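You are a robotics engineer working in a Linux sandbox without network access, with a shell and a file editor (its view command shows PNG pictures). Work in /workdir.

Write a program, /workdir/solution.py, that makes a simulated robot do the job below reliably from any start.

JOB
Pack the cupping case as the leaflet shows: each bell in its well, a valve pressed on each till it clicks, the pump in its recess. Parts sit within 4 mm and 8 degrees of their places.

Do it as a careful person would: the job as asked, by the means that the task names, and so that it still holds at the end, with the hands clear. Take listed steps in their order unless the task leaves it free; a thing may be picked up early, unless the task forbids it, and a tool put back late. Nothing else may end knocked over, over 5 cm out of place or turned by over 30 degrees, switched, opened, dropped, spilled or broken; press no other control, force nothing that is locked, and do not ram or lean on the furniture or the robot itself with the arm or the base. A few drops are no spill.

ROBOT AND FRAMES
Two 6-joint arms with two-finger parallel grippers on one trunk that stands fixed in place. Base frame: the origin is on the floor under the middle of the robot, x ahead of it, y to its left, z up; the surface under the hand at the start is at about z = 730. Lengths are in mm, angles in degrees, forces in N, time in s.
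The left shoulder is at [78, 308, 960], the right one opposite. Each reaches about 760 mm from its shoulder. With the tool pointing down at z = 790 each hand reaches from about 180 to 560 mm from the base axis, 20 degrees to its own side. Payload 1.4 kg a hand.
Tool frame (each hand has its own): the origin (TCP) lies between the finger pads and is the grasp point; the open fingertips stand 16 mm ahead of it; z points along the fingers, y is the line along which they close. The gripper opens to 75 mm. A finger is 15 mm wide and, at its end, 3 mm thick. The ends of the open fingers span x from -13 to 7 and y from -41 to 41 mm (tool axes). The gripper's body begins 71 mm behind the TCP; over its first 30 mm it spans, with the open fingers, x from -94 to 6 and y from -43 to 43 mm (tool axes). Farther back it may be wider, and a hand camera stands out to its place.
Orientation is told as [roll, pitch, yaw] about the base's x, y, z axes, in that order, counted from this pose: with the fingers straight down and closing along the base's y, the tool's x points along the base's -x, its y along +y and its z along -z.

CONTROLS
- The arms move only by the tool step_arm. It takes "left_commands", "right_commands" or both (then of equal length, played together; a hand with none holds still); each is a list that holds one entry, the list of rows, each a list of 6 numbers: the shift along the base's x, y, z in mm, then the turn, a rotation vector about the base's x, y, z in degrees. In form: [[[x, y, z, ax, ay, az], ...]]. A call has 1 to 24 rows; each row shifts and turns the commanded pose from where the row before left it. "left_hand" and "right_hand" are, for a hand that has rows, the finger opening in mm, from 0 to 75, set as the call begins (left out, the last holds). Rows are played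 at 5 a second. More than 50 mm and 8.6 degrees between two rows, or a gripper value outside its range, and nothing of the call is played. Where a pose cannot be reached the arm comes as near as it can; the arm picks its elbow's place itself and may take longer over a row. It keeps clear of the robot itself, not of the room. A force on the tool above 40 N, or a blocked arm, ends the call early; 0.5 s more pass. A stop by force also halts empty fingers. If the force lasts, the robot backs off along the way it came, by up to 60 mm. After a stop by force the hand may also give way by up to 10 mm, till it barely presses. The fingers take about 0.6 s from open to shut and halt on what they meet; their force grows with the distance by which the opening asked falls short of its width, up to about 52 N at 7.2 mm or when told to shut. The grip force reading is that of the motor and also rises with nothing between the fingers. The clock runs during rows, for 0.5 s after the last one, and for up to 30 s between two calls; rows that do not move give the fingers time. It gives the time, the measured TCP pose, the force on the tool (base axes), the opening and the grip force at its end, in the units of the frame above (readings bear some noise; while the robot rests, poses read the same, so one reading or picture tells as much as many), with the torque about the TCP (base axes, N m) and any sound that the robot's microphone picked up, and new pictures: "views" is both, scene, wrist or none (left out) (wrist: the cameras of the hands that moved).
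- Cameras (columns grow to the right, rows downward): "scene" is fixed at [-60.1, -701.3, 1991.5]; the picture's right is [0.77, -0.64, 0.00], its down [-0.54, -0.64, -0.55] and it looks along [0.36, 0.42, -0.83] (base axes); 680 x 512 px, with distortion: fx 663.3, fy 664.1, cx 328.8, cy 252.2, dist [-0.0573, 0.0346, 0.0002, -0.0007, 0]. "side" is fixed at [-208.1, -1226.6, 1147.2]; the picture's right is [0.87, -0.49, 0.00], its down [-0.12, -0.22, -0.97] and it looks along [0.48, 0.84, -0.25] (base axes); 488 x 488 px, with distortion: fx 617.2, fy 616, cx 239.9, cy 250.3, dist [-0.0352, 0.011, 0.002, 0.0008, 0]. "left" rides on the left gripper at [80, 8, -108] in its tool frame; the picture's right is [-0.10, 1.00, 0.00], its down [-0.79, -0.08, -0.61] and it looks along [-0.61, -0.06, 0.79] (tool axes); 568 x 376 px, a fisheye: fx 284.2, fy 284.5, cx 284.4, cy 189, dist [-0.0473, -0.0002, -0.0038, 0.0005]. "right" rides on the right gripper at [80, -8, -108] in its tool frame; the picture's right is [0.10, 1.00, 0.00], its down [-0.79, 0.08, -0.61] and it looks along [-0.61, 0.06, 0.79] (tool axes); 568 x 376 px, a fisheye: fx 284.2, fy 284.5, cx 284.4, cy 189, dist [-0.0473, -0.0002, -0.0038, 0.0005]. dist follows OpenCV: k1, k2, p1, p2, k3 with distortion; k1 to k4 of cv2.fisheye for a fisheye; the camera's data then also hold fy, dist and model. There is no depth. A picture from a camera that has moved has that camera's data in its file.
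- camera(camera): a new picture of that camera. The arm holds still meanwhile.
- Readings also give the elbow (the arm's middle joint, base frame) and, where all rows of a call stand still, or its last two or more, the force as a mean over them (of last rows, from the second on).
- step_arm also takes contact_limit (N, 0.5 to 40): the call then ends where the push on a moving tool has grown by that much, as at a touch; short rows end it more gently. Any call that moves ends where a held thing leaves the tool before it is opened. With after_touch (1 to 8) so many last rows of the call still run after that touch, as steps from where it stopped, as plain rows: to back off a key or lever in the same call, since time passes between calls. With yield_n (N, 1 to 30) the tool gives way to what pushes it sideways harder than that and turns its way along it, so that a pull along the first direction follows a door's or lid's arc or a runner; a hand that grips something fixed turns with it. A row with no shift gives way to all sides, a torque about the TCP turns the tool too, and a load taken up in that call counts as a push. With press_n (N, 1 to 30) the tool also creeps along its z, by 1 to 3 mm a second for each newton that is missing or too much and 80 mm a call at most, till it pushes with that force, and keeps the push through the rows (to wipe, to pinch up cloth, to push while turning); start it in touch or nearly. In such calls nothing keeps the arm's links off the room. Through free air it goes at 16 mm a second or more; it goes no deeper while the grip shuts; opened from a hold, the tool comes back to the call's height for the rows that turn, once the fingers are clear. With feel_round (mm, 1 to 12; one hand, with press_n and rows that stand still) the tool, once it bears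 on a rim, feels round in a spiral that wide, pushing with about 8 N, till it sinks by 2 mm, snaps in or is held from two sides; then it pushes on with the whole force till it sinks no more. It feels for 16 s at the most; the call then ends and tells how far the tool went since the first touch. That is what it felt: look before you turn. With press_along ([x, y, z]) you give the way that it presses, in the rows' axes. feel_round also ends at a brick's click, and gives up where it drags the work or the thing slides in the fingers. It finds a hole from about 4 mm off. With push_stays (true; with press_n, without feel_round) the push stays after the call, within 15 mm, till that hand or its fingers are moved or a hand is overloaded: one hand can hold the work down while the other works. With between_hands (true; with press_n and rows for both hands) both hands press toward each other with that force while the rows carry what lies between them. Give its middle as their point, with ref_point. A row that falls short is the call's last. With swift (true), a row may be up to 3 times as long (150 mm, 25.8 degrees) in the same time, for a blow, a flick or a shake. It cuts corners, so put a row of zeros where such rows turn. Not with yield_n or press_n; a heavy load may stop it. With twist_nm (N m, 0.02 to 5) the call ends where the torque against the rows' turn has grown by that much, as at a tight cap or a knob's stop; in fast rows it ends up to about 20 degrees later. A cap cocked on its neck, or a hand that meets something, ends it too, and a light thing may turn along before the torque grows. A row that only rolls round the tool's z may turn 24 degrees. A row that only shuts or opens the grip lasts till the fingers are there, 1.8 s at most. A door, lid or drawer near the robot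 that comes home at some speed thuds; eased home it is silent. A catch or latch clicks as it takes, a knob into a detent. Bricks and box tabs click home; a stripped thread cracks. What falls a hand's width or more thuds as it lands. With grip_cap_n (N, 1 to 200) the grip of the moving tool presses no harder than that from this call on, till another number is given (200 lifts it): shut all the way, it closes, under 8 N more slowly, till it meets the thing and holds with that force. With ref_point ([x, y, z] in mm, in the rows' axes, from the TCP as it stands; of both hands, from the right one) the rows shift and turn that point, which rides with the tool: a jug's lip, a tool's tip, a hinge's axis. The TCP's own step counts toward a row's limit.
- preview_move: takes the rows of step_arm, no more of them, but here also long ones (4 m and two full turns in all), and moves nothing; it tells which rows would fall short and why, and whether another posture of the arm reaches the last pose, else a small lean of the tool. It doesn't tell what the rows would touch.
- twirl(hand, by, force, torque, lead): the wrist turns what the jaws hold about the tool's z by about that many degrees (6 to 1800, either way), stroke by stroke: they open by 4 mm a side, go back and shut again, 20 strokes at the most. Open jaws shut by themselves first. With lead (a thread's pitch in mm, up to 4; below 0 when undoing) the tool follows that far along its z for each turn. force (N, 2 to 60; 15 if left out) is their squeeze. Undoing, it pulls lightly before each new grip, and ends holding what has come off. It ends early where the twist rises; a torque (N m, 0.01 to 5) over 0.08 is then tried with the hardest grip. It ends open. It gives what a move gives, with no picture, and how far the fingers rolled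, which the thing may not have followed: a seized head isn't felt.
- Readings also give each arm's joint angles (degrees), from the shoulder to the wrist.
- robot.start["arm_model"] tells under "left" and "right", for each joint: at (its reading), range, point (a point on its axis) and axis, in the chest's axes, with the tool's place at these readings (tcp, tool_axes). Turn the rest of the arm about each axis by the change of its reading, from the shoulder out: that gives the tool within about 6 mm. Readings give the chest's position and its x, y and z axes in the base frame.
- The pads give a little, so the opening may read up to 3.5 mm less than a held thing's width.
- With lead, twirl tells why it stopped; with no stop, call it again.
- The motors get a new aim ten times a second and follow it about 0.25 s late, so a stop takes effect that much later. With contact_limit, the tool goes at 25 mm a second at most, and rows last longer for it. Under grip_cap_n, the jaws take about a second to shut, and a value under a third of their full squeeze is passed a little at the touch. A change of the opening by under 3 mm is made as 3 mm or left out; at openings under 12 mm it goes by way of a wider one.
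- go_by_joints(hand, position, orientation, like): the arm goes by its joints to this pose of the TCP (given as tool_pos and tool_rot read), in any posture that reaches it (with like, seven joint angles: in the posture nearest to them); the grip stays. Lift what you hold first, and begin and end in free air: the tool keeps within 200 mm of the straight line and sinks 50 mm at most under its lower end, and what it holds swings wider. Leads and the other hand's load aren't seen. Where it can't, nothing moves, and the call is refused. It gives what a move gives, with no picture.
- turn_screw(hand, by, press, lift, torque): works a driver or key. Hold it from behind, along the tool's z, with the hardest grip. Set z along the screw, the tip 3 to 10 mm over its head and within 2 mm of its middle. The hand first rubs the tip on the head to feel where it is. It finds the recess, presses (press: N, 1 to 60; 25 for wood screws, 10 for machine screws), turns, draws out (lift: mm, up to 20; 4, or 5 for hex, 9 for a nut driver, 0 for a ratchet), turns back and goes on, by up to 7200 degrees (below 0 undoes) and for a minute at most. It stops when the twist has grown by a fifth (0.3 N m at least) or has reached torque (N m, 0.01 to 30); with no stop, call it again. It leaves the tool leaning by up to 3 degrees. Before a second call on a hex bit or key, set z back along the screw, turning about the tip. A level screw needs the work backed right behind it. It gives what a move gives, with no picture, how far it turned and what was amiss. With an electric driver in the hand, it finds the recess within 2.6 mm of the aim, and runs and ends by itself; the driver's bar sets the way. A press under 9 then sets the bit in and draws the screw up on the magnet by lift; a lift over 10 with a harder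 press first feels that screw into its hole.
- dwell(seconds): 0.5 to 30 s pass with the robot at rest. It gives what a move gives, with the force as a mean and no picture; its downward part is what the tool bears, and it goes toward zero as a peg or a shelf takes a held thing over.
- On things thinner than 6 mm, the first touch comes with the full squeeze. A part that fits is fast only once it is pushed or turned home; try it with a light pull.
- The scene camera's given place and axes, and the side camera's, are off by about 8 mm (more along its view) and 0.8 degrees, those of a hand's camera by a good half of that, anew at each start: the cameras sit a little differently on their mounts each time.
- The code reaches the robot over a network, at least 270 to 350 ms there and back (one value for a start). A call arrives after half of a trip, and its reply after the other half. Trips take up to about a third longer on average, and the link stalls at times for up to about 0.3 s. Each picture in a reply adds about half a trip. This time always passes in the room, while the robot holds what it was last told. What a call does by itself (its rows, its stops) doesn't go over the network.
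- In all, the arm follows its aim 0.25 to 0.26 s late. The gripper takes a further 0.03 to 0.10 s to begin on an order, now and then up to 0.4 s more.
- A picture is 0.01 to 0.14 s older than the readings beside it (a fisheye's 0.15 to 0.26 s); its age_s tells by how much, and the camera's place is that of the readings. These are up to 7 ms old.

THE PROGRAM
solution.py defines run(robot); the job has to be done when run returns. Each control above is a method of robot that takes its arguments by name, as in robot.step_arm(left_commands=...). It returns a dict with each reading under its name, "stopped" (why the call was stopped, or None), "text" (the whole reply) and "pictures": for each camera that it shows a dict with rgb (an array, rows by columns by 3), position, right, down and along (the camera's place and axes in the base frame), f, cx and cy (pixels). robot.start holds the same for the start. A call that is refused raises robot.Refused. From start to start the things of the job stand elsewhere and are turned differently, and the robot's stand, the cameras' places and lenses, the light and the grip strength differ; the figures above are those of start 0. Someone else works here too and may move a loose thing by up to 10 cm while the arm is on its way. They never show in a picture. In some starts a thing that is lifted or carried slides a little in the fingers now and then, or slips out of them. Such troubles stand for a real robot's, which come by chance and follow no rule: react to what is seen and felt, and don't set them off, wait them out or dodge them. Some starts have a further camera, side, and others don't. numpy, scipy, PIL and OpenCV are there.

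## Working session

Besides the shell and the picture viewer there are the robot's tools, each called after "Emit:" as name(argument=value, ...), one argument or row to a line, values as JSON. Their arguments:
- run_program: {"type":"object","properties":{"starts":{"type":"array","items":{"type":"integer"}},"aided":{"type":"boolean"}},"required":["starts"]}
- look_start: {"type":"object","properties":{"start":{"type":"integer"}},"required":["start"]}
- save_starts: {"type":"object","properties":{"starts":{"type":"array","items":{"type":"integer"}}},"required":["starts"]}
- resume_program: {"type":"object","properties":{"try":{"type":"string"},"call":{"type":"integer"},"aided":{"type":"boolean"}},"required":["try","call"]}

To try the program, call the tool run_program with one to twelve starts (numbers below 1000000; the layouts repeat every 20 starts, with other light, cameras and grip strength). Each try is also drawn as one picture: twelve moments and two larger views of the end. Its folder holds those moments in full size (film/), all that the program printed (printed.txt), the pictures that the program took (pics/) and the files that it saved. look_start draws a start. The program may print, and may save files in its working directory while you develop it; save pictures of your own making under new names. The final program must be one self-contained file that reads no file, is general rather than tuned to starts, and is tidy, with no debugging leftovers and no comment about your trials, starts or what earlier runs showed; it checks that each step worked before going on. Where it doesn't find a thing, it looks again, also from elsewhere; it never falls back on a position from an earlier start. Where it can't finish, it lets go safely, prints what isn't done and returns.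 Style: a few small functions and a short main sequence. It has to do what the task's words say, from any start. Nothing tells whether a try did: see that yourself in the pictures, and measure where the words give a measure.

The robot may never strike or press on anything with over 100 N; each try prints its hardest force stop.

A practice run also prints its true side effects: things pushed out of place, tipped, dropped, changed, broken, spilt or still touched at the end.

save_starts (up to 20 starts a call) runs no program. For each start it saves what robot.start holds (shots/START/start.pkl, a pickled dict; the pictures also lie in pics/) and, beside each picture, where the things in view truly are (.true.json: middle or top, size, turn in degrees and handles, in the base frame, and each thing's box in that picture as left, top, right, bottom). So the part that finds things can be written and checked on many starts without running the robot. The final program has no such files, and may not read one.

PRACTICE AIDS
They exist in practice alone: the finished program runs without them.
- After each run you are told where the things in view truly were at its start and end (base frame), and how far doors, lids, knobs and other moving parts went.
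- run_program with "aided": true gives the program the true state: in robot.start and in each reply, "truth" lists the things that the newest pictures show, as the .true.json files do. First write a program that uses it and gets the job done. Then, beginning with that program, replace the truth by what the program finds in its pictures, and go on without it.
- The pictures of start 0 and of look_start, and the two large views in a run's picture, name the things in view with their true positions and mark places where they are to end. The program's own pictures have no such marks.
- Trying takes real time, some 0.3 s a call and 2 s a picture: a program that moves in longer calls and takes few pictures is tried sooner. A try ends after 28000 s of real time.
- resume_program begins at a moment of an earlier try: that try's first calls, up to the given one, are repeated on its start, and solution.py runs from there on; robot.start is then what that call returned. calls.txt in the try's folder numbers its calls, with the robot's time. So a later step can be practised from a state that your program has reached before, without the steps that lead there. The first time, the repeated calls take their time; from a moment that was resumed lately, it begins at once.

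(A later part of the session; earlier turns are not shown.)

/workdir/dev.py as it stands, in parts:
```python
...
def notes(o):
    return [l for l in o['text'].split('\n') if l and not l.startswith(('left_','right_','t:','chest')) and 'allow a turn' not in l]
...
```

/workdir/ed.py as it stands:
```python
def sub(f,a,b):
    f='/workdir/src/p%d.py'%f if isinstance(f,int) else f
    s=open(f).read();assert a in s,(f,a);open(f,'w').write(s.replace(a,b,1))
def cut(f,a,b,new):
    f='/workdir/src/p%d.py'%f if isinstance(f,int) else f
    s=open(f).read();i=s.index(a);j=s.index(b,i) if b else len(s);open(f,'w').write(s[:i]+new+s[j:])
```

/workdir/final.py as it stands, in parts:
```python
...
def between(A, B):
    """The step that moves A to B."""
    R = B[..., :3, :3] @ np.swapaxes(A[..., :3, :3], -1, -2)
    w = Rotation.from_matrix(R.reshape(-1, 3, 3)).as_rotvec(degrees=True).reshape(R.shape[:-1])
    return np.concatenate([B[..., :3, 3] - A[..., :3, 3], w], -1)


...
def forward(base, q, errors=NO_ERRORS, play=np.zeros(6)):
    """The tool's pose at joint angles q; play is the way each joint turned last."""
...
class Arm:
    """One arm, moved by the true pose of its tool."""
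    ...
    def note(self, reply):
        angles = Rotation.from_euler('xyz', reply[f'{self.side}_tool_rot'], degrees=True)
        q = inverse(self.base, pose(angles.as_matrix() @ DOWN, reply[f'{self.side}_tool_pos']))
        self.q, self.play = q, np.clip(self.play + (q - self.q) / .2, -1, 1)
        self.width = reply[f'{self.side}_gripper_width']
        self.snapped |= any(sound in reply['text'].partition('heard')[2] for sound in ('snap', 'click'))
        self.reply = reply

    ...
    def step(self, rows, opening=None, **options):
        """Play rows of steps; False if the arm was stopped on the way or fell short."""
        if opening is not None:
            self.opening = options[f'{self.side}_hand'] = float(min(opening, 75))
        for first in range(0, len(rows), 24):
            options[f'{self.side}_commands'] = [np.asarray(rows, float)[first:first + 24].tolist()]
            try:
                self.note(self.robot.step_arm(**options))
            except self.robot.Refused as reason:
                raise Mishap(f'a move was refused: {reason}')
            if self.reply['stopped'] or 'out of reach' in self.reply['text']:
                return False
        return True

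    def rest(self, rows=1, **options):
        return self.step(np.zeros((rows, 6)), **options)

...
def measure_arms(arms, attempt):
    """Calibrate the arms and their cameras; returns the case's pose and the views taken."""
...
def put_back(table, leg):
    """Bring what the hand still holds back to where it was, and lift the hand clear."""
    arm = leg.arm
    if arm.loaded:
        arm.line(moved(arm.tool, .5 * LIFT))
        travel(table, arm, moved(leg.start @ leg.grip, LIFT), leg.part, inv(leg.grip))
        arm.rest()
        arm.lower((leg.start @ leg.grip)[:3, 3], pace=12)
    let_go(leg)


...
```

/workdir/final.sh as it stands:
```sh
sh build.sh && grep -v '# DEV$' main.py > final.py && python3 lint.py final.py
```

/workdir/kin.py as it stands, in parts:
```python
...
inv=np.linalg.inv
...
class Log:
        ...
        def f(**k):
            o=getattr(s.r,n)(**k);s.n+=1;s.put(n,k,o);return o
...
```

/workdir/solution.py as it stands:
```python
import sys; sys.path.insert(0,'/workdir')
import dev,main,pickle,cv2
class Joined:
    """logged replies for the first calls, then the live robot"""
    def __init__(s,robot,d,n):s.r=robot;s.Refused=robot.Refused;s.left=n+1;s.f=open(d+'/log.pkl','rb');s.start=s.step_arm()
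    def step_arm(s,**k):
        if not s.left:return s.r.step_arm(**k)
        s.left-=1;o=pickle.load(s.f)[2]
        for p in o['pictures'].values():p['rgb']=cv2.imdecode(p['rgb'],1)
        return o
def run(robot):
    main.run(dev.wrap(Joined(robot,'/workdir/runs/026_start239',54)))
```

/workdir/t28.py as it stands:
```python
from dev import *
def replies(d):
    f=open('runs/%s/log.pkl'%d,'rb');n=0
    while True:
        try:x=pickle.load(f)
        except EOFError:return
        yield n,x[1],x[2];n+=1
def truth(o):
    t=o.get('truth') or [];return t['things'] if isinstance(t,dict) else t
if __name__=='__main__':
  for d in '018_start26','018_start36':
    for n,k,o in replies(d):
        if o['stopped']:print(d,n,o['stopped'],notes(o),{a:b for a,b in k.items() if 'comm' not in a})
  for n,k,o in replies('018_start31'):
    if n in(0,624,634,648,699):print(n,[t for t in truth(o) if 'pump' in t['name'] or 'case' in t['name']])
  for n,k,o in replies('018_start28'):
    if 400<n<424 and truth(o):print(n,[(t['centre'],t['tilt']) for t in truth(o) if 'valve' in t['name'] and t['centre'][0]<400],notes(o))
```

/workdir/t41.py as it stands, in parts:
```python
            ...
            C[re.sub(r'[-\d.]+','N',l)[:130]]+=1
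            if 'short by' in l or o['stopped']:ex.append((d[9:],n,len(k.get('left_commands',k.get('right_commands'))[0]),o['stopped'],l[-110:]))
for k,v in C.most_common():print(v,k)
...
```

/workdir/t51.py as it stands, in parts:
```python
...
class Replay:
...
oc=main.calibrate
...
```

```bash
cd /workdir && export OMP_NUM_THREADS=1 && cp final.py solution.py && cp final.py final_v3.py && cat > t57.py <<'E'
from t28 import replies,truth
from dev import *
import re
d=sys.argv[1];a,b=int(sys.argv[2]),int(sys.argv[3])
for n,k,o in replies(d):
    if a<=n<=b:
        h='left' if 'left_commands' in k else 'right'
        print(n,h,len(k[h+'_commands'][0]),o[h+'_tool_pos'],'w',o[h+'_gripper_width'],o['stopped'],[l[:110] for l in notes(o)])
E
python3 - <<'E'
from t28 import replies,truth
last=None
for n,k,o in replies('028_start239'):
    for t in truth(o) or []:
        if 'case' in t['name'] and t['centre']!=last and n<200:print(n,t['centre']);last=t['centre']
E
cat > t58.py <<'E'
import sys;d=sys.argv[1];sys.argv=['','no']
from t51 import *
main.calibrate=oc
def spy(arms,S,tolerance):
    keep=[a.errors for a in arms];case=oc(arms,S,99)
    g=np.array([between(case,forward(v.arm.base,v.q,v.arm.errors,v.play)@inv(v.tool)@f.pose) for v,f in S]);r=norm(g[:,:2],axis=1)
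    print(len(S),'rms %.2f'%np.sqrt((r**2).mean()),r.round(1),[f.matched for _,f in S])
    for a,e in zip(arms,keep):a.errors=e
    return oc(arms,S,tolerance)
main.calibrate=spy
r=Replay(d);arms=[Arm(r,s) for s in('left','right')]
for k in range(3):
    try:measure_arms(arms,k);break
    except Mishap as e:print(e)
E
python3 t58.py runs/028_start239; grep -v " low \|packed\|sits" runs/028_start239/trace.txt | grep -B4 "MISHAP.*slipped" | cut -c1-150; python3 t57.py 027_start239 186 191;  grep -B4 "MISHAP the fingers" runs/028_start239/trace.txt | cut -c1-110
```

```text
0 [530.0, 0.0, 744.0]
44 [568.0, -9.0, 744.0]
18 rms 9.70 [ 0.4  1.1  0.2 22.1 11.6 11.6  0.5  0.5  0.4  0.4  0.6  0.5 29.9  2.   3.3  3.9  3.5  0.5] [419, 298, 219, 436, 316, 217, 373, 333, 383, 412, 326, 368, 341, 422, 431, 409, 374, 356]
the sightings of the case disagree; it may have been moved
17 rms 1.67 [0.1 1.  5.  0.5 4.5 0.6 0.3 0.1 0.4 0.3 0.2 0.4 0.6 0.3 0.  0.3 0.2] [364, 164, 176, 368, 221, 333, 316, 377, 394, 297, 345, 355, 386, 423, 378, 355, 353]
the sightings of the case disagree; it may have been moved
18 rms 0.77 [0.5 0.6 1.6 1.2 1.3 0.6 1.  0.9 0.4 0.3 0.3 0.3 0.3 0.5 0.8 0.2 0.7 0.5] [412, 407, 433, 411, 393, 424, 348, 353, 411, 402, 326, 370, 323, 397, 414, 394, 354, 349]
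#233 SNAP 
#233 plan 53.0 0.0 15.68 
#236 pick large bell left False [491.2 485.8 763.8] 122 0.59 [1.8 0.8 0.2 2.9] [o034]
#242   shut 51.5 [-0.4 -1.5 -2.1 -0.2 -0.3 -0.3] F[0.6, 0.5, 1.1] 
#256 MISHAP a large bell slipped out of the fingers 
186 left 4 [487.0, 484.4, 827.1] w 24.8 stopped in row 4 (left hand): the held thing left the tool; the commanded pose is now the measured one ['stopped in row 4 (left hand): the held thing left the tool; the commanded pose is now the measured one']
187 left 2 [485.3, 483.5, 851.7] w 0.0 None []
188 left 1 [491.9, 483.4, 842.0] w 0.0 None []
189 left 1 [491.8, 483.4, 841.6] w 0.0 None []
190 left 1 [491.0, 482.3, 830.7] w 0.0 None []
191 left 1 [490.3, 481.4, 817.7] w 0.0 None []
#976       low [ 0.7  0.6 13.9] 0.96 F[2.8, -0.9, 2.1] 
#977       low [-0.9 -0.2  5.5] 0.61 F[-10.0, 1.7, 3.1] 
#978       low [-0.8  0.6  5.4] 6.06 F[-5.3, 1.8, 4.1] 
#979       low [-1.  -0.2  5.1] 11.18 F[-2.3, 0.3, 4.5] 
#982 MISHAP the fingers did not get round a valve 
--
#1037       low [-0.   0.9 14.3] 2.74 F[1.5, 0.4, 0.4] 
#1038       low [-0.2  1.2  5.6] 2.06 F[0.7, 0.1, 0.6] 
#1039       low [-0.6  0.3  5.3] 7.4 F[-5.1, 0.8, 3.7] 
#1040       low [-0.5  0.5  5.1] 12.49 F[-8.9, 2.1, 4.6] 
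#1043 MISHAP the fingers did not get round a valve 
--
#1098       low [ 0.7  0.5 13.9] 2.87 F[2.9, -1.1, -0.7] 
#1099       low [-0.1  0.5  6.3] 3.31 F[1.2, -0.3, 1.6] 
#1100       low [-0.5 -0.   5.3] 8.63 F[-5.7, 2.0, 3.9] 
#1101       low [-0.3  0.   5.6] 14.2 F[2.3, -0.1, 3.6] 
#1104 MISHAP the fingers did not get round a valve 
```

```bash
cd /workdir && export OMP_NUM_THREADS=1 && python3 - <<'E'
from ed import *
sub(8,'''    arm = leg.arm
    if arm.loaded:
''','''    arm = leg.arm
    arm.rest(2)  # fingers that have lost their part shut meanwhile
    if arm.loaded:
''')
E
sh final.sh && timeout 500 python3 stub.py 7 | head -1 && cp final.py solution.py && cp final.py final_v4.py
```

```text
1396 lines
#632   shut 31.0 [-0. -0. -0. -0.  0. -0.] F[0, 0, 0] heard: snap
Exception ignored on flushing sys.stdout:
BrokenPipeError: [Errno 32] Broken pipe
```

Emit:
run_program(
  starts=[319,311,315,301,303,308,305,306,312,314],
  aided=false,
)

```text
start 319: the program ran to its end; ended at 1711 s after 1004 calls; force stops 0; side effects: none; picture: runs/029_start319/film.png
truly, at the start (base frame, mm): cupping case middle [530.0, 0.0, 744.0], turned -90.0 degrees; medium cupping bell middle [520.0, 285.0, 766.0], turned -20.0 degrees; large cupping bell middle [415.0, 291.0, 766.0], turned 171.0 degrees; large cupping bell middle [597.0, 378.0, 766.0], turned -62.0 degrees; large cupping bell middle [492.0, 482.0, 762.0], turned -95.0 degrees; small cupping bell middle [619.0, 213.0, 766.0], turned -39.0 degrees; small cupping bell middle [506.0, 215.0, 766.0], turned 69.0 degrees; medium cupping bell middle [638.0, 277.0, 766.0], turned -95.0 degrees; medium cupping bell middle [500.0, 391.0, 766.0], turned 0.0 degrees; hand pump middle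 [484.0, -290.0, 750.0], turned -5.0 degrees; cup valve middle [354.0, -106.0, 738.0], turned -4.0 degrees; cup valve middle [368.0, -156.0, 738.0], turned 178.0 degrees; cup valve middle [567.0, -428.0, 742.0], turned -28.0 degrees; cup valve middle [610.0, -395.0, 745.0], turned 0.0 degrees; cup valve middle [581.0, -187.0, 742.0], turned -27.0 degrees; cup valve middle [616.0, -289.0, 742.0], turned 71.0 degrees
truly, at the end (base frame, mm): cupping case middle [530.0, 0.0, 744.0], turned -90.0 degrees; medium cupping bell middle [533.0, -36.0, 767.0], turned -59.0 degrees; large cupping bell middle [602.0, 34.0, 767.0], turned 164.0 degrees; large cupping bell middle [604.0, -36.0, 767.0], turned -122.0 degrees; large cupping bell middle [603.0, -103.0, 767.0], turned -100.0 degrees; small cupping bell middle [534.0, 36.0, 767.0], turned -60.0 degrees; small cupping bell middle [532.0, 104.0, 767.0], turned 63.0 degrees; medium cupping bell middle [531.0, -105.0, 767.0], turned -142.0 degrees; medium cupping bell middle [603.0, 105.0, 767.0], turned -39.0 degrees; hand pump middle [457.0, 0.0, 758.0], turned -89.0 degrees; cup valve middle [602.0, 34.0, 801.0], turned -138.0 degrees; cup valve middle [533.0, -36.0, 801.0], turned -41.0 degrees; cup valve middle [534.0, 36.0, 801.0], turned 151.0 degrees; cup valve middle [603.0, 105.0, 801.0], turned 109.0 degrees; cup valve middle [532.0, 104.0, 801.0], turned -132.0 degrees; cup valve middle [531.0, -105.0, 801.0], turned 51.0 degrees
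a large bell is not where it was
the fingers did not get round a valve
the fingers did not get round a valve
the case is packed

start 311: the program ran to its end; ended at 1120 s after 715 calls; force stops 0; side effects: none; picture: runs/029_start311/film.png
truly, at the start (base frame, mm): cupping case middle [447.0, 46.0, 744.0], turned -91.0 degrees; medium cupping bell middle [400.0, 410.0, 766.0], turned 77.0 degrees; large cupping bell middle [396.0, 287.0, 766.0], turned 172.0 degrees; large cupping bell middle [500.0, 441.0, 766.0], turned 0.0 degrees; large cupping bell middle [297.0, 360.0, 766.0], turned 25.0 degrees; small cupping bell middle [474.0, 336.0, 766.0], turned 7.0 degrees; small cupping bell middle [360.0, 528.0, 762.0], turned -13.0 degrees; medium cupping bell middle [535.0, 376.0, 766.0], turned 78.0 degrees; medium cupping bell middle [442.0, 520.0, 762.0], turned 51.0 degrees; hand pump middle [272.0, -194.0, 750.0], turned 93.0 degrees; cup valve middle [247.0, -36.0, 738.0], turned 79.0 degrees; cup valve middle [473.0, -161.0, 742.0], turned -99.0 degrees; cup valve middle [487.0, -270.0, 742.0], turned -94.0 degrees; cup valve middle [486.0, -313.0, 742.0], turned 139.0 degrees; cup valve middle [244.0, 10.0, 738.0], turned 126.0 degrees; cup valve middle [390.0, -234.0, 742.0], turned 59.0 degrees
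truly, at the end (base frame, mm): cupping case middle [447.0, 46.0, 744.0], turned -91.0 degrees; medium cupping bell middle [520.0, 149.0, 767.0], turned 156.0 degrees; large cupping bell middle [517.0, 9.0, 767.0], turned 169.0 degrees; large cupping bell middle [521.0, 79.0, 767.0], turned -25.0 degrees; large cupping bell middle [518.0, -62.0, 767.0], turned -80.0 degrees; small cupping bell middle [450.0, 152.0, 767.0], turned -44.0 degrees; small cupping bell middle [449.0, 81.0, 767.0], turned 6.0 degrees; medium cupping bell middle [447.0, -60.0, 767.0], turned -11.0 degrees; medium cupping bell middle [447.0, 11.0, 767.0], turned 15.0 degrees; hand pump middle [374.0, 48.0, 758.0], turned -90.0 degrees; cup valve middle [450.0, 152.0, 801.0], turned -93.0 degrees; cup valve middle [447.0, 11.0, 801.0], turned -128.0 degrees; cup valve middle [520.0, 149.0, 801.0], turned -52.0 degrees; cup valve middle [447.0, -60.0, 801.0], turned -52.0 degrees; cup valve middle [449.0, 81.0, 801.0], turned -47.0 degrees; cup valve middle [518.0, -62.0, 801.0], turned -171.0 degrees
the case is packed

start 315: the program ran to its end; ended at 1296 s after 794 calls; force stops 0; side effects: none; picture: runs/029_start315/film.png
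truly, at the start (base frame, mm): cupping case middle [455.0, 89.0, 744.0], turned 8.0 degrees; medium cupping bell middle [471.0, 573.0, 762.0], turned 142.0 degrees; large cupping bell middle [302.0, 579.0, 762.0], turned -103.0 degrees; large cupping bell middle [570.0, 456.0, 766.0], turned -32.0 degrees; large cupping bell middle [318.0, 389.0, 766.0], turned 51.0 degrees; small cupping bell middle [568.0, 269.0, 766.0], turned 90.0 degrees; small cupping bell middle [350.0, 475.0, 766.0], turned -1.0 degrees; medium cupping bell middle [523.0, 358.0, 766.0], turned -46.0 degrees; medium cupping bell middle [422.0, 277.0, 766.0], turned 51.0 degrees; hand pump middle [390.0, -163.0, 750.0], turned -79.0 degrees; cup valve middle [543.0, -102.0, 742.0], turned -87.0 degrees; cup valve middle [301.0, -84.0, 742.0], turned -97.0 degrees; cup valve middle [560.0, -235.0, 745.0], turned 0.0 degrees; cup valve middle [560.0, -295.0, 745.0], turned 0.0 degrees; cup valve middle [509.0, -90.0, 742.0], turned 70.0 degrees; cup valve middle [522.0, -187.0, 742.0], turned 147.0 degrees
truly, at the end (base frame, mm): cupping case middle [455.0, 89.0, 744.0], turned 8.0 degrees; medium cupping bell middle [557.0, 107.0, 767.0], turned 54.0 degrees; large cupping bell middle [478.0, 166.0, 767.0], turned 129.0 degrees; large cupping bell middle [547.0, 176.0, 767.0], turned -82.0 degrees; large cupping bell middle [409.0, 156.0, 767.0], turned -8.0 degrees; small cupping bell middle [419.0, 87.0, 767.0], turned 61.0 degrees; small cupping bell middle [349.0, 76.0, 767.0], turned -74.0 degrees; medium cupping bell middle [488.0, 97.0, 767.0], turned -81.0 degrees; medium cupping bell middle [339.0, 145.0, 767.0], turned 26.0 degrees; hand pump middle [463.0, 17.0, 758.0],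 turned 8.0 degrees; cup valve middle [339.0, 145.0, 801.0], turned -54.0 degrees; cup valve middle [419.0, 87.0, 801.0], turned -83.0 degrees; cup valve middle [478.0, 166.0, 801.0], turned 137.0 degrees; cup valve middle [409.0, 156.0, 801.0], turned 46.0 degrees; cup valve middle [349.0, 76.0, 801.0], turned -83.0 degrees; cup valve middle [488.0, 97.0, 801.0], turned -88.0 degrees
a pump does not seem to sit in its place
the case is packed

start 301: the program ran to its end; ended at 1567 s after 970 calls; force stops 0; side effects: none; picture: runs/029_start301/film.png
truly, at the start (base frame, mm): cupping case middle [484.0, -109.0, 744.0], turned -90.0 degrees; medium cupping bell middle [344.0, 145.0, 766.0], turned 90.0 degrees; large cupping bell middle [453.0, 379.0, 762.0], turned -90.0 degrees; large cupping bell middle [550.0, 291.0, 766.0], turned 0.0 degrees; large cupping bell middle [450.0, 119.0, 766.0], turned 0.0 degrees; small cupping bell middle [532.0, 106.0, 766.0], turned -92.0 degrees; small cupping bell middle [310.0, 207.0, 766.0], turned 131.0 degrees; medium cupping bell middle [586.0, 211.0, 766.0], turned 174.0 degrees; medium cupping bell middle [369.0, 282.0, 766.0], turned 85.0 degrees; hand pump middle [365.0, -406.0, 750.0], turned 86.0 degrees; cup valve middle [528.0, -374.0, 742.0], turned 96.0 degrees; cup valve middle [543.0, -341.0, 742.0], turned -173.0 degrees; cup valve middle [547.0, -456.0, 742.0], turned 148.0 degrees; cup valve middle [568.0, -286.0, 743.0], turned 178.0 degrees; cup valve middle [426.0, -362.0, 743.0], turned -95.0 degrees; cup valve middle [318.0, -146.0, 738.0], turned -162.0 degrees
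truly, at the end (base frame, mm): cupping case middle [484.0, -109.0, 744.0], turned -90.0 degrees; medium cupping bell middle [557.0, -4.0, 767.0], turned 91.0 degrees; large cupping bell middle [556.0, -215.0, 767.0], turned -81.0 degrees; large cupping bell middle [555.0, -143.0, 767.0], turned -58.0 degrees; large cupping bell middle [556.0, -74.0, 767.0], turned -32.0 degrees; small cupping bell middle [487.0, -4.0, 767.0], turned -102.0 degrees; small cupping bell middle [486.0, -75.0, 767.0], turned 97.0 degrees; medium cupping bell middle [485.0, -215.0, 767.0], turned 122.0 degrees; medium cupping bell middle [486.0, -143.0, 767.0], turned 41.0 degrees; hand pump middle [412.0, -109.0, 758.0], turned -90.0 degrees; cup valve middle [485.0, -215.0, 801.0], turned 92.0 degrees; cup valve middle [486.0, -143.0, 801.0], turned 157.0 degrees; cup valve middle [487.0, -4.0, 801.0], turned 125.0 degrees; cup valve middle [486.0, -75.0, 801.0], turned -144.0 degrees; cup valve middle [557.0, -4.0, 801.0], turned 177.0 degrees; cup valve middle [556.0, -215.0, 801.0], turned 71.0 degrees
a valve is not where it was
a pump does not seem to sit in its place
the case is packed

start 303: the program ran to its end; ended at 1521 s after 881 calls; force stops 0; side effects: none; picture: runs/029_start303/film.png
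truly, at the start (base frame, mm): cupping case middle [530.0, 50.0, 744.0], turned -90.0 degrees; medium cupping bell middle [373.0, 360.0, 766.0], turned -177.0 degrees; large cupping bell middle [400.0, 269.0, 766.0], turned 0.0 degrees; large cupping bell middle [624.0, 438.0, 766.0], turned 42.0 degrees; large cupping bell middle [500.0, 325.0, 766.0], turned -136.0 degrees; small cupping bell middle [576.0, 294.0, 766.0], turned 111.0 degrees; small cupping bell middle [462.0, 536.0, 762.0], turned 141.0 degrees; medium cupping bell middle [600.0, 355.0, 766.0], turned 0.0 degrees; medium cupping bell middle [389.0, 454.0, 766.0], turned 0.0 degrees; hand pump middle [417.0, -258.0, 750.0], turned 87.0 degrees; cup valve middle [591.0, -143.0, 742.0], turned -92.0 degrees; cup valve middle [479.0, -194.0, 742.0], turned 45.0 degrees; cup valve middle [586.0, -307.0, 742.0], turned 140.0 degrees; cup valve middle [613.0, -345.0, 745.0], turned 1.0 degrees; cup valve middle [355.0, -209.0, 742.0], turned 143.0 degrees; cup valve middle [568.0, -189.0, 742.0], turned -57.0 degrees
truly, at the end (base frame, mm): cupping case middle [531.0, 48.0, 744.0], turned -90.0 degrees; medium cupping bell middle [602.0, 152.0, 767.0], turned 137.0 degrees; large cupping bell middle [602.0, 84.0, 767.0], turned -17.0 degrees; large cupping bell middle [604.0, 13.0, 767.0], turned -5.0 degrees; large cupping bell middle [604.0, -57.0, 767.0], turned 157.0 degrees; small cupping bell middle [532.0, 154.0, 767.0], turned 93.0 degrees; small cupping bell middle [532.0, 84.0, 767.0], turned 20.0 degrees; medium cupping bell middle [535.0, 13.0, 767.0], turned -40.0 degrees; medium cupping bell middle [535.0, -55.0, 767.0], turned -77.0 degrees; hand pump middle [461.0, 48.0, 758.0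], turned -90.0 degrees; cup valve middle [532.0, 84.0, 801.0], turned -147.0 degrees; cup valve middle [535.0, 13.0, 801.0], turned 1.0 degrees; cup valve middle [604.0, -57.0, 801.0], turned -58.0 degrees; cup valve middle [604.0, 13.0, 801.0], turned 47.0 degrees; cup valve middle [602.0, 152.0, 801.0], turned -77.0 degrees; cup valve middle [532.0, 154.0, 801.0], turned -66.0 degrees
a small bell does not seem to sit in its place
the grip on a valve failed
the case is packed

start 308: the program ran to its end; ended at 1437 s after 894 calls; force stops 0; side effects: none; picture: runs/029_start308/film.png
truly, at the start (base frame, mm): cupping case middle [538.0, -2.0, 744.0], turned -93.0 degrees; medium cupping bell middle [458.0, 386.0, 766.0], turned -159.0 degrees; large cupping bell middle [515.0, 480.0, 762.0], turned 148.0 degrees; large cupping bell middle [627.0, 378.0, 766.0], turned 161.0 degrees; large cupping bell middle [526.0, 207.0, 766.0], turned -177.0 degrees; small cupping bell middle [643.0, 203.0, 766.0], turned 142.0 degrees; small cupping bell middle [390.0, 292.0, 766.0], turned 113.0 degrees; medium cupping bell middle [620.0, 301.0, 766.0], turned 98.0 degrees; medium cupping bell middle [371.0, 378.0, 766.0], turned -73.0 degrees; hand pump middle [415.0, -306.0, 750.0], turned 86.0 degrees; cup valve middle [559.0, -288.0, 742.0], turned 87.0 degrees; cup valve middle [609.0, -247.0, 742.0], turned 2.0 degrees; cup valve middle [586.0, -325.0, 742.0], turned -149.0 degrees; cup valve middle [593.0, -366.0, 742.0], turned -148.0 degrees; cup valve middle [359.0, -108.0, 738.0], turned -90.0 degrees; cup valve middle [553.0, -253.0, 742.0], turned 18.0 degrees
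truly, at the end (base frame, mm): cupping case middle [540.0, -3.0, 744.0], turned -92.0 degrees; medium cupping bell middle [542.0, -37.0, 767.0], turned 158.0 degrees; large cupping bell middle [609.0, -110.0, 767.0], turned 20.0 degrees; large cupping bell middle [611.0, -42.0, 767.0], turned 131.0 degrees; large cupping bell middle [613.0, 30.0, 767.0], turned 171.0 degrees; small cupping bell middle [544.0, 31.0, 767.0], turned 118.0 degrees; small cupping bell middle [547.0, 100.0, 767.0], turned 96.0 degrees; medium cupping bell middle [537.0, -108.0, 767.0], turned 50.0 degrees; medium cupping bell middle [616.0, 100.0, 767.0], turned -108.0 degrees; hand pump middle [468.0, 1.0, 758.0], turned -92.0 degrees; cup valve middle [542.0, -37.0, 801.0], turned 97.0 degrees; cup valve middle [547.0, 100.0, 801.0], turned -158.0 degrees; cup valve middle [611.0, -42.0, 801.0], turned 123.0 degrees; cup valve middle [613.0, 30.0, 801.0], turned 148.0 degrees; cup valve middle [609.0, -110.0, 801.0], turned 109.0 degrees; cup valve middle [537.0, -108.0, 801.0], turned 170.0 degrees
a small bell does not seem to sit in its place
the case is packed

start 305: the program ran to its end; ended at 1296 s after 818 calls; force stops 0; side effects: none; picture: runs/029_start305/film.png
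truly, at the start (base frame, mm): cupping case middle [486.0, -1.0, 744.0], turned -91.0 degrees; medium cupping bell middle [324.0, 481.0, 762.0], turned -106.0 degrees; large cupping bell middle [509.0, 201.0, 766.0], turned -75.0 degrees; large cupping bell middle [566.0, 387.0, 766.0], turned 0.0 degrees; large cupping bell middle [336.0, 369.0, 766.0], turned -169.0 degrees; small cupping bell middle [580.0, 186.0, 766.0], turned -155.0 degrees; small cupping bell middle [487.0, 478.0, 762.0], turned 164.0 degrees; medium cupping bell middle [575.0, 286.0, 766.0], turned 95.0 degrees; medium cupping bell middle [490.0, 388.0, 766.0], turned -165.0 degrees; hand pump middle [356.0, -280.0, 750.0], turned 109.0 degrees; cup valve middle [453.0, -251.0, 742.0], turned 32.0 degrees; cup valve middle [560.0, -275.0, 745.0], turned 0.0 degrees; cup valve middle [560.0, -335.0, 745.0], turned 0.0 degrees; cup valve middle [560.0, -395.0, 745.0], turned 0.0 degrees; cup valve middle [530.0, -218.0, 742.0], turned -176.0 degrees; cup valve middle [511.0, -277.0, 742.0], turned 48.0 degrees
truly, at the end (base frame, mm): cupping case middle [487.0, -2.0, 744.0], turned -91.0 degrees; medium cupping bell middle [488.0, -108.0, 767.0], turned 169.0 degrees; large cupping bell middle [560.0, -39.0, 767.0], turned -111.0 degrees; large cupping bell middle [559.0, 31.0, 767.0], turned -42.0 degrees; large cupping bell middle [559.0, -109.0, 767.0], turned 104.0 degrees; small cupping bell middle [489.0, 34.0, 767.0], turned -177.0 degrees; small cupping bell middle [490.0, 104.0, 767.0], turned -172.0 degrees; medium cupping bell middle [559.0, 102.0, 767.0], turned 66.0 degrees; medium cupping bell middle [488.0, -38.0, 767.0], turned 146.0 degrees; hand pump middle [416.0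, -1.0, 758.0], turned -91.0 degrees; cup valve middle [488.0, -38.0, 801.0], turned -170.0 degrees; cup valve middle [560.0, -39.0, 801.0], turned 29.0 degrees; cup valve middle [559.0, -109.0, 801.0], turned 20.0 degrees; cup valve middle [559.0, 31.0, 801.0], turned 42.0 degrees; cup valve middle [559.0, 102.0, 801.0], turned 133.0 degrees; cup valve middle [489.0, 34.0, 801.0], turned -158.0 degrees
a pump is not where it was
the case is packed

start 306: the program ran to its end; ended at 1232 s after 759 calls; force stops 0; side effects: none; picture: runs/029_start306/film.png
truly, at the start (base frame, mm): cupping case middle [446.0, 98.0, 744.0], turned -88.0 degrees; medium cupping bell middle [367.0, 382.0, 766.0], turned 162.0 degrees; large cupping bell middle [375.0, 467.0, 766.0], turned 34.0 degrees; large cupping bell middle [500.0, 491.0, 766.0], turned 0.0 degrees; large cupping bell middle [386.0, 301.0, 766.0], turned -155.0 degrees; small cupping bell middle [538.0, 410.0, 766.0], turned 96.0 degrees; small cupping bell middle [426.0, 565.0, 762.0], turned 169.0 degrees; medium cupping bell middle [475.0, 384.0, 766.0], turned -105.0 degrees; medium cupping bell middle [282.0, 420.0, 766.0], turned -168.0 degrees; hand pump middle [315.0, -206.0, 750.0], turned 86.0 degrees; cup valve middle [510.0, -115.0, 745.0], turned 0.0 degrees; cup valve middle [488.0, -196.0, 742.0], turned -128.0 degrees; cup valve middle [489.0, -313.0, 743.0], turned 90.0 degrees; cup valve middle [479.0, -274.0, 743.0], turned -153.0 degrees; cup valve middle [463.0, -118.0, 742.0], turned 77.0 degrees; cup valve middle [391.0, -187.0, 743.0], turned 125.0 degrees
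truly, at the end (base frame, mm): cupping case middle [446.0, 98.0, 744.0], turned -88.0 degrees; medium cupping bell middle [514.0, 205.0, 767.0], turned 116.0 degrees; large cupping bell middle [516.0, 136.0, 767.0], turned -14.0 degrees; large cupping bell middle [520.0, -4.0, 767.0], turned -64.0 degrees; large cupping bell middle [519.0, 64.0, 767.0], turned 177.0 degrees; small cupping bell middle [446.0, 134.0, 767.0], turned 67.0 degrees; small cupping bell middle [444.0, 203.0, 767.0], turned 159.0 degrees; medium cupping bell middle [448.0, 64.0, 767.0], turned -146.0 degrees; medium cupping bell middle [450.0, -7.0, 767.0], turned 100.0 degrees; hand pump middle [374.0, 97.0, 758.0], turned -88.0 degrees; cup valve middle [516.0, 136.0, 801.0], turned 18.0 degrees; cup valve middle [514.0, 205.0, 801.0], turned 152.0 degrees; cup valve middle [446.0, 134.0, 801.0], turned -143.0 degrees; cup valve middle [450.0, -7.0, 801.0], turned -123.0 degrees; cup valve middle [444.0, 203.0, 801.0], turned -102.0 degrees; cup valve middle [448.0, 64.0, 801.0], turned 168.0 degrees
the case is packed

start 312: the program ran to its end; ended at 1584 s after 1002 calls; force stops 0; side effects: none; picture: runs/029_start312/film.png
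truly, at the start (base frame, mm): cupping case middle [380.0, 100.0, 744.0], turned -90.0 degrees; medium cupping bell middle [233.0, 410.0, 766.0], turned 26.0 degrees; large cupping bell middle [377.0, 448.0, 766.0], turned -103.0 degrees; large cupping bell middle [470.0, 492.0, 766.0], turned 45.0 degrees; large cupping bell middle [260.0, 580.0, 762.0], turned 65.0 degrees; small cupping bell middle [450.0, 319.0, 766.0], turned 0.0 degrees; small cupping bell middle [370.0, 515.0, 766.0], turned 79.0 degrees; medium cupping bell middle [477.0, 389.0, 766.0], turned 98.0 degrees; medium cupping bell middle [356.0, 315.0, 766.0], turned 87.0 degrees; hand pump middle [272.0, -178.0, 750.0], turned 51.0 degrees; cup valve middle [393.0, -135.0, 742.0], turned 86.0 degrees; cup valve middle [434.0, -112.0, 742.0], turned -136.0 degrees; cup valve middle [432.0, -261.0, 742.0], turned -137.0 degrees; cup valve middle [446.0, -301.0, 745.0], turned 1.0 degrees; cup valve middle [232.0, 11.0, 738.0], turned -48.0 degrees; cup valve middle [230.0, -33.0, 738.0], turned -39.0 degrees
truly, at the end (base frame, mm): cupping case middle [380.0, 100.0, 744.0], turned -90.0 degrees; medium cupping bell middle [381.0, -4.0, 767.0], turned -97.0 degrees; large cupping bell middle [452.0, 64.0, 767.0], turned -158.0 degrees; large cupping bell middle [452.0, 136.0, 767.0], turned 2.0 degrees; large cupping bell middle [452.0, -6.0, 767.0], turned -74.0 degrees; small cupping bell middle [381.0, 206.0, 767.0], turned -22.0 degrees; small cupping bell middle [381.0, 135.0, 767.0], turned 17.0 degrees; medium cupping bell middle [381.0, 65.0, 767.0], turned 39.0 degrees; medium cupping bell middle [451.0, 205.0, 767.0], turned 40.0 degrees; hand pump middle [307.0, 101.0, 758.0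], turned -90.0 degrees; cup valve middle [451.0, 205.0, 801.0], turned -42.0 degrees; cup valve middle [452.0, 64.0, 801.0], turned 32.0 degrees; cup valve middle [452.0, -6.0, 801.0], turned 41.0 degrees; cup valve middle [452.0, 136.0, 801.0], turned 55.0 degrees; cup valve middle [381.0, 135.0, 801.0], turned 160.0 degrees; cup valve middle [381.0, 206.0, 801.0], turned 148.0 degrees
a large bell is not where it was
the grip on a valve failed
a valve is not where it was
the case is packed

start 314: the program ran to its end; ended at 1167 s after 750 calls; force stops 0; side effects: none; picture: runs/029_start314/film.png
truly, at the start (base frame, mm): cupping case middle [386.0, -96.0, 744.0], turned -88.0 degrees; medium cupping bell middle [276.0, 176.0, 766.0], turned 15.0 degrees; large cupping bell middle [389.0, 376.0, 762.0], turned -15.0 degrees; large cupping bell middle [464.0, 289.0, 766.0], turned 79.0 degrees; large cupping bell middle [270.0, 271.0, 766.0], turned 115.0 degrees; small cupping bell middle [491.0, 217.0, 766.0], turned -75.0 degrees; small cupping bell middle [263.0, 382.0, 762.0], turned 11.0 degrees; medium cupping bell middle [433.0, 178.0, 766.0], turned 11.0 degrees; medium cupping bell middle [362.0, 218.0, 766.0], turned -139.0 degrees; hand pump middle [332.0, -318.0, 750.0], turned -178.0 degrees; cup valve middle [205.0, -334.0, 742.0], turned -26.0 degrees; cup valve middle [460.0, -375.0, 745.0], turned 0.0 degrees; cup valve middle [460.0, -435.0, 745.0], turned 0.0 degrees; cup valve middle [470.0, -524.0, 742.0], turned -61.0 degrees; cup valve middle [229.0, -201.0, 738.0], turned 179.0 degrees; cup valve middle [225.0, -139.0, 738.0], turned 66.0 degrees
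truly, at the end (base frame, mm): cupping case middle [387.0, -97.0, 744.0], turned -88.0 degrees; medium cupping bell middle [389.0, -133.0, 767.0], turned -34.0 degrees; large cupping bell middle [461.0, -130.0, 767.0], turned -126.0 degrees; large cupping bell middle [457.0, -59.0, 767.0], turned 44.0 degrees; large cupping bell middle [462.0, -199.0, 767.0], turned 75.0 degrees; small cupping bell middle [384.0, 7.0, 767.0], turned -158.0 degrees; small cupping bell middle [387.0, -63.0, 767.0], turned 48.0 degrees; medium cupping bell middle [391.0, -203.0, 767.0], turned -30.0 degrees; medium cupping bell middle [455.0, 12.0, 767.0], turned -161.0 degrees; hand pump middle [314.0, -100.0, 758.0], turned -87.0 degrees; cup valve middle [387.0, -63.0, 801.0], turned -144.0 degrees; cup valve middle [457.0, -59.0, 801.0], turned 41.0 degrees; cup valve middle [461.0, -130.0, 801.0], turned 62.0 degrees; cup valve middle [389.0, -133.0, 801.0], turned -171.0 degrees; cup valve middle [384.0, 7.0, 801.0], turned 21.0 degrees; cup valve middle [455.0, 12.0, 801.0], turned -119.0 degrees
the case is packed
```

```bash
cd /workdir && cmp solution.py final_v4.py && wc -l solution.py && cat ends.py && python3 ends.py 029 && ls runs | tail -15
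```

```text
1395 solution.py
"""end pictures, cropped round the yellow valves"""
import sys,glob,numpy as np
from PIL import Image,ImageDraw
ds=[d for d in sorted(glob.glob('runs/%s_start*'%sys.argv[1])) if len(sys.argv)<3 or d.split('start')[1] in sys.argv[2:]];n=len(ds);c=min(n,4)
W=Image.new('RGB',(c*400,((n+c-1)//c)*300))
from scipy.ndimage import uniform_filter,label
for i,d in enumerate(ds):
    im=Image.open(sorted(glob.glob(d+'/film/*.png'))[-1]).convert('RGB');a=np.float32(im)
    y=(a[...,2]<.42*a[...,1])&(a[...,0]>120)&(a[...,1]>.65*a[...,0]);L,k=label(y);sz=np.bincount(L.ravel());y&=(sz[L]<150)
    w=uniform_filter(np.float32(y),90)*uniform_filter(np.float32((a[...,2]>a[...,0]+25)&(a.sum(2)<330)),130);r,q=np.unravel_index(w.argmax(),w.shape)
    im=im.crop((q-110,r-82,q+110,r+83)).resize((400,300),Image.LANCZOS)
    ImageDraw.Draw(im).text((4,4),d[5:],fill=(255,0,0));W.paste(im,(i%c*400,i//c*300))
W.save('v/a.png')
026_start239
026_start251
027_start239
027_start255
028_start239
029_start301
029_start303
029_start305
029_start306
029_start308
029_start311
029_start312
029_start314
029_start315
029_start319
```

View /workdir/v/a.png

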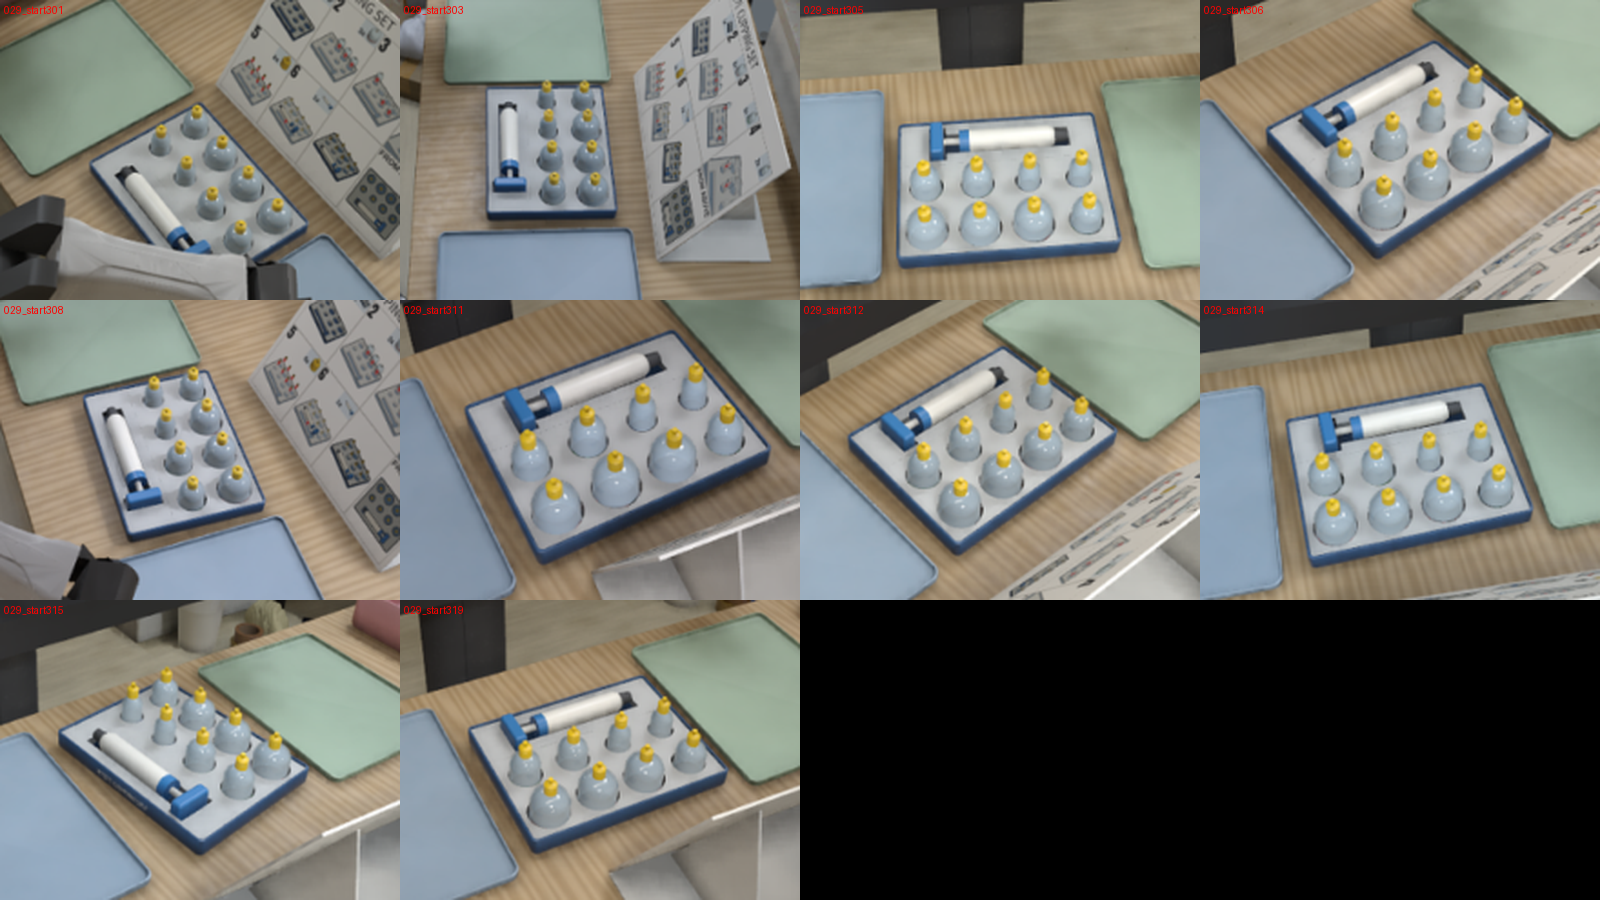

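```bash
cd /workdir && cat pp.py; for d in runs/029_*; do echo $d; ls $d/pics/*.png | tail -5 | xargs -n1 basename | tr '\n' ' '; echo; tail -4 $d/printed.txt; done
```

```text
import sys,glob
from PIL import Image,ImageDraw
d=sys.argv[1];ns=sys.argv[2:];c=3
W=Image.new('RGB',(568*c,376*((len(ns)+c-1)//c)))
for i,n in enumerate(ns):
    im=Image.open(glob.glob('runs/%s/pics/%03d_*.png'%(d,int(n)))[0]).convert('RGB');ImageDraw.Draw(im).text((4,4),n,fill=(255,255,0));W.paste(im,(i%c*568,i//c*376))
W.save('v/a.png')
runs/029_start301
989_left.png 991_left.png 993_left.png 995_left.png 998_left.png 
a valve is not where it was
a pump does not seem to sit in its place
the case is packed
runs/029_start303
934_right.png 936_right.png 938_right.png 940_right.png 942_right.png 
a small bell does not seem to sit in its place
the grip on a valve failed
the case is packed
runs/029_start305
868_right.png 870_right.png 872_right.png 874_right.png 876_right.png 
a pump is not where it was
the case is packed
runs/029_start306
807_right.png 809_right.png 811_right.png 813_right.png 816_right.png 
the case is packed
runs/029_start308
946_right.png 948_right.png 950_right.png 952_right.png 954_right.png 
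a small bell does not seem to sit in its place
the case is packed
runs/029_start311
762_right.png 764_right.png 766_right.png 768_right.png 770_right.png 
the case is packed
runs/029_start312
964_left.png 973_left.png 987_left.png 989_left.png 999_left.png 
a large bell is not where it was
the grip on a valve failed
a valve is not where it was
the case is packed
runs/029_start314
799_right.png 801_right.png 803_right.png 805_right.png 807_right.png 
the case is packed
runs/029_start315
844_right.png 846_right.png 848_right.png 850_right.png 852_right.png 
a pump does not seem to sit in its place
the case is packed
runs/029_start319
952_left.png 967_left.png 971_right.png 980_right.png 991_right.png 
a large bell is not where it was
the fingers did not get round a valve
the fingers did not get round a valve
the case is packed
```

```bash
cd /workdir && ls runs/029_start301/pics/*.png | xargs -n1 basename | sort -n | tail -8; ls runs/029_start301; N=$(ls runs/029_start301/pics/*.png | xargs -n1 basename | sort -n | tail -6 | cut -d_ -f1 | tr '\n' ' '); python3 pp.py 029_start301 $N; for d in runs/029_*; do echo -n "$d clicks: "; grep -ci click $d/calls.txt; done; tail -3 runs/029_start301/calls.txt | cut -c1-400
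```

```text
1017_right.png
1019_right.png
1021_right.png
1023_right.png
1025_right.png
1027_right.png
1029_right.png
1031_right.png
calls.txt
film
film.png
pics
printed.txt
solution.py
runs/029_start301 clicks: 0
runs/029_start303 clicks: 0
runs/029_start305 clicks: 0
runs/029_start306 clicks: 0
runs/029_start308 clicks: 0
runs/029_start311 clicks: 0
runs/029_start312 clicks: 0
runs/029_start314 clicks: 0
runs/029_start315 clicks: 0
runs/029_start319 clicks: 0
968 1560.4 s step_arm
969 1561.4 s step_arm
970 1566.6 s step_arm
```

View /workdir/v/a.png

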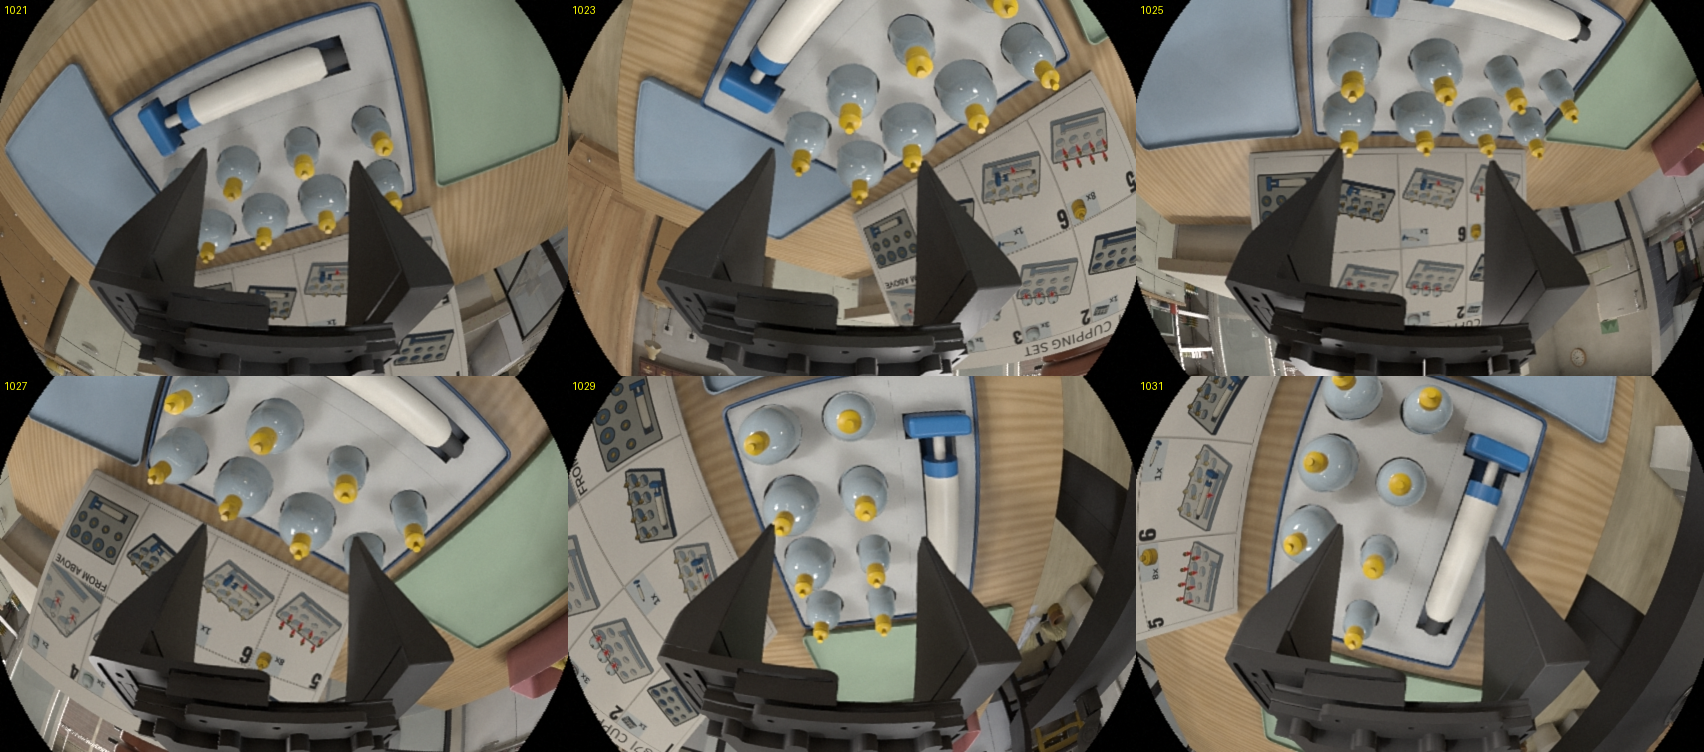

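```bash
cd /workdir && for d in runs/029_*; do cmp solution.py $d/solution.py && echo "$d same"; done; grep -n -i "click" solution.py; grep -n -E "open\(|truth|pickle|\.save\(|imwrite" solution.py; python3 -m py_compile solution.py && echo compiles; cat runs/029_*/printed.txt | sort | uniq -c
```

```text
runs/029_start301 same
runs/029_start303 same
runs/029_start305 same
runs/029_start306 same
runs/029_start308 same
runs/029_start311 same
runs/029_start312 same
runs/029_start314 same
runs/029_start315 same
runs/029_start319 same
627:        self.snapped |= any(sound in reply['text'].partition('heard')[2] for sound in ('snap', 'click'))
1333:    expect(not seat.host or leg.arm.press(), 'a valve did not click')
compiles
      2 a large bell is not where it was
      2 a pump does not seem to sit in its place
      1 a pump is not where it was
      2 a small bell does not seem to sit in its place
      2 a valve is not where it was
     10 the case is packed
      2 the fingers did not get round a valve
      2 the grip on a valve failed
```

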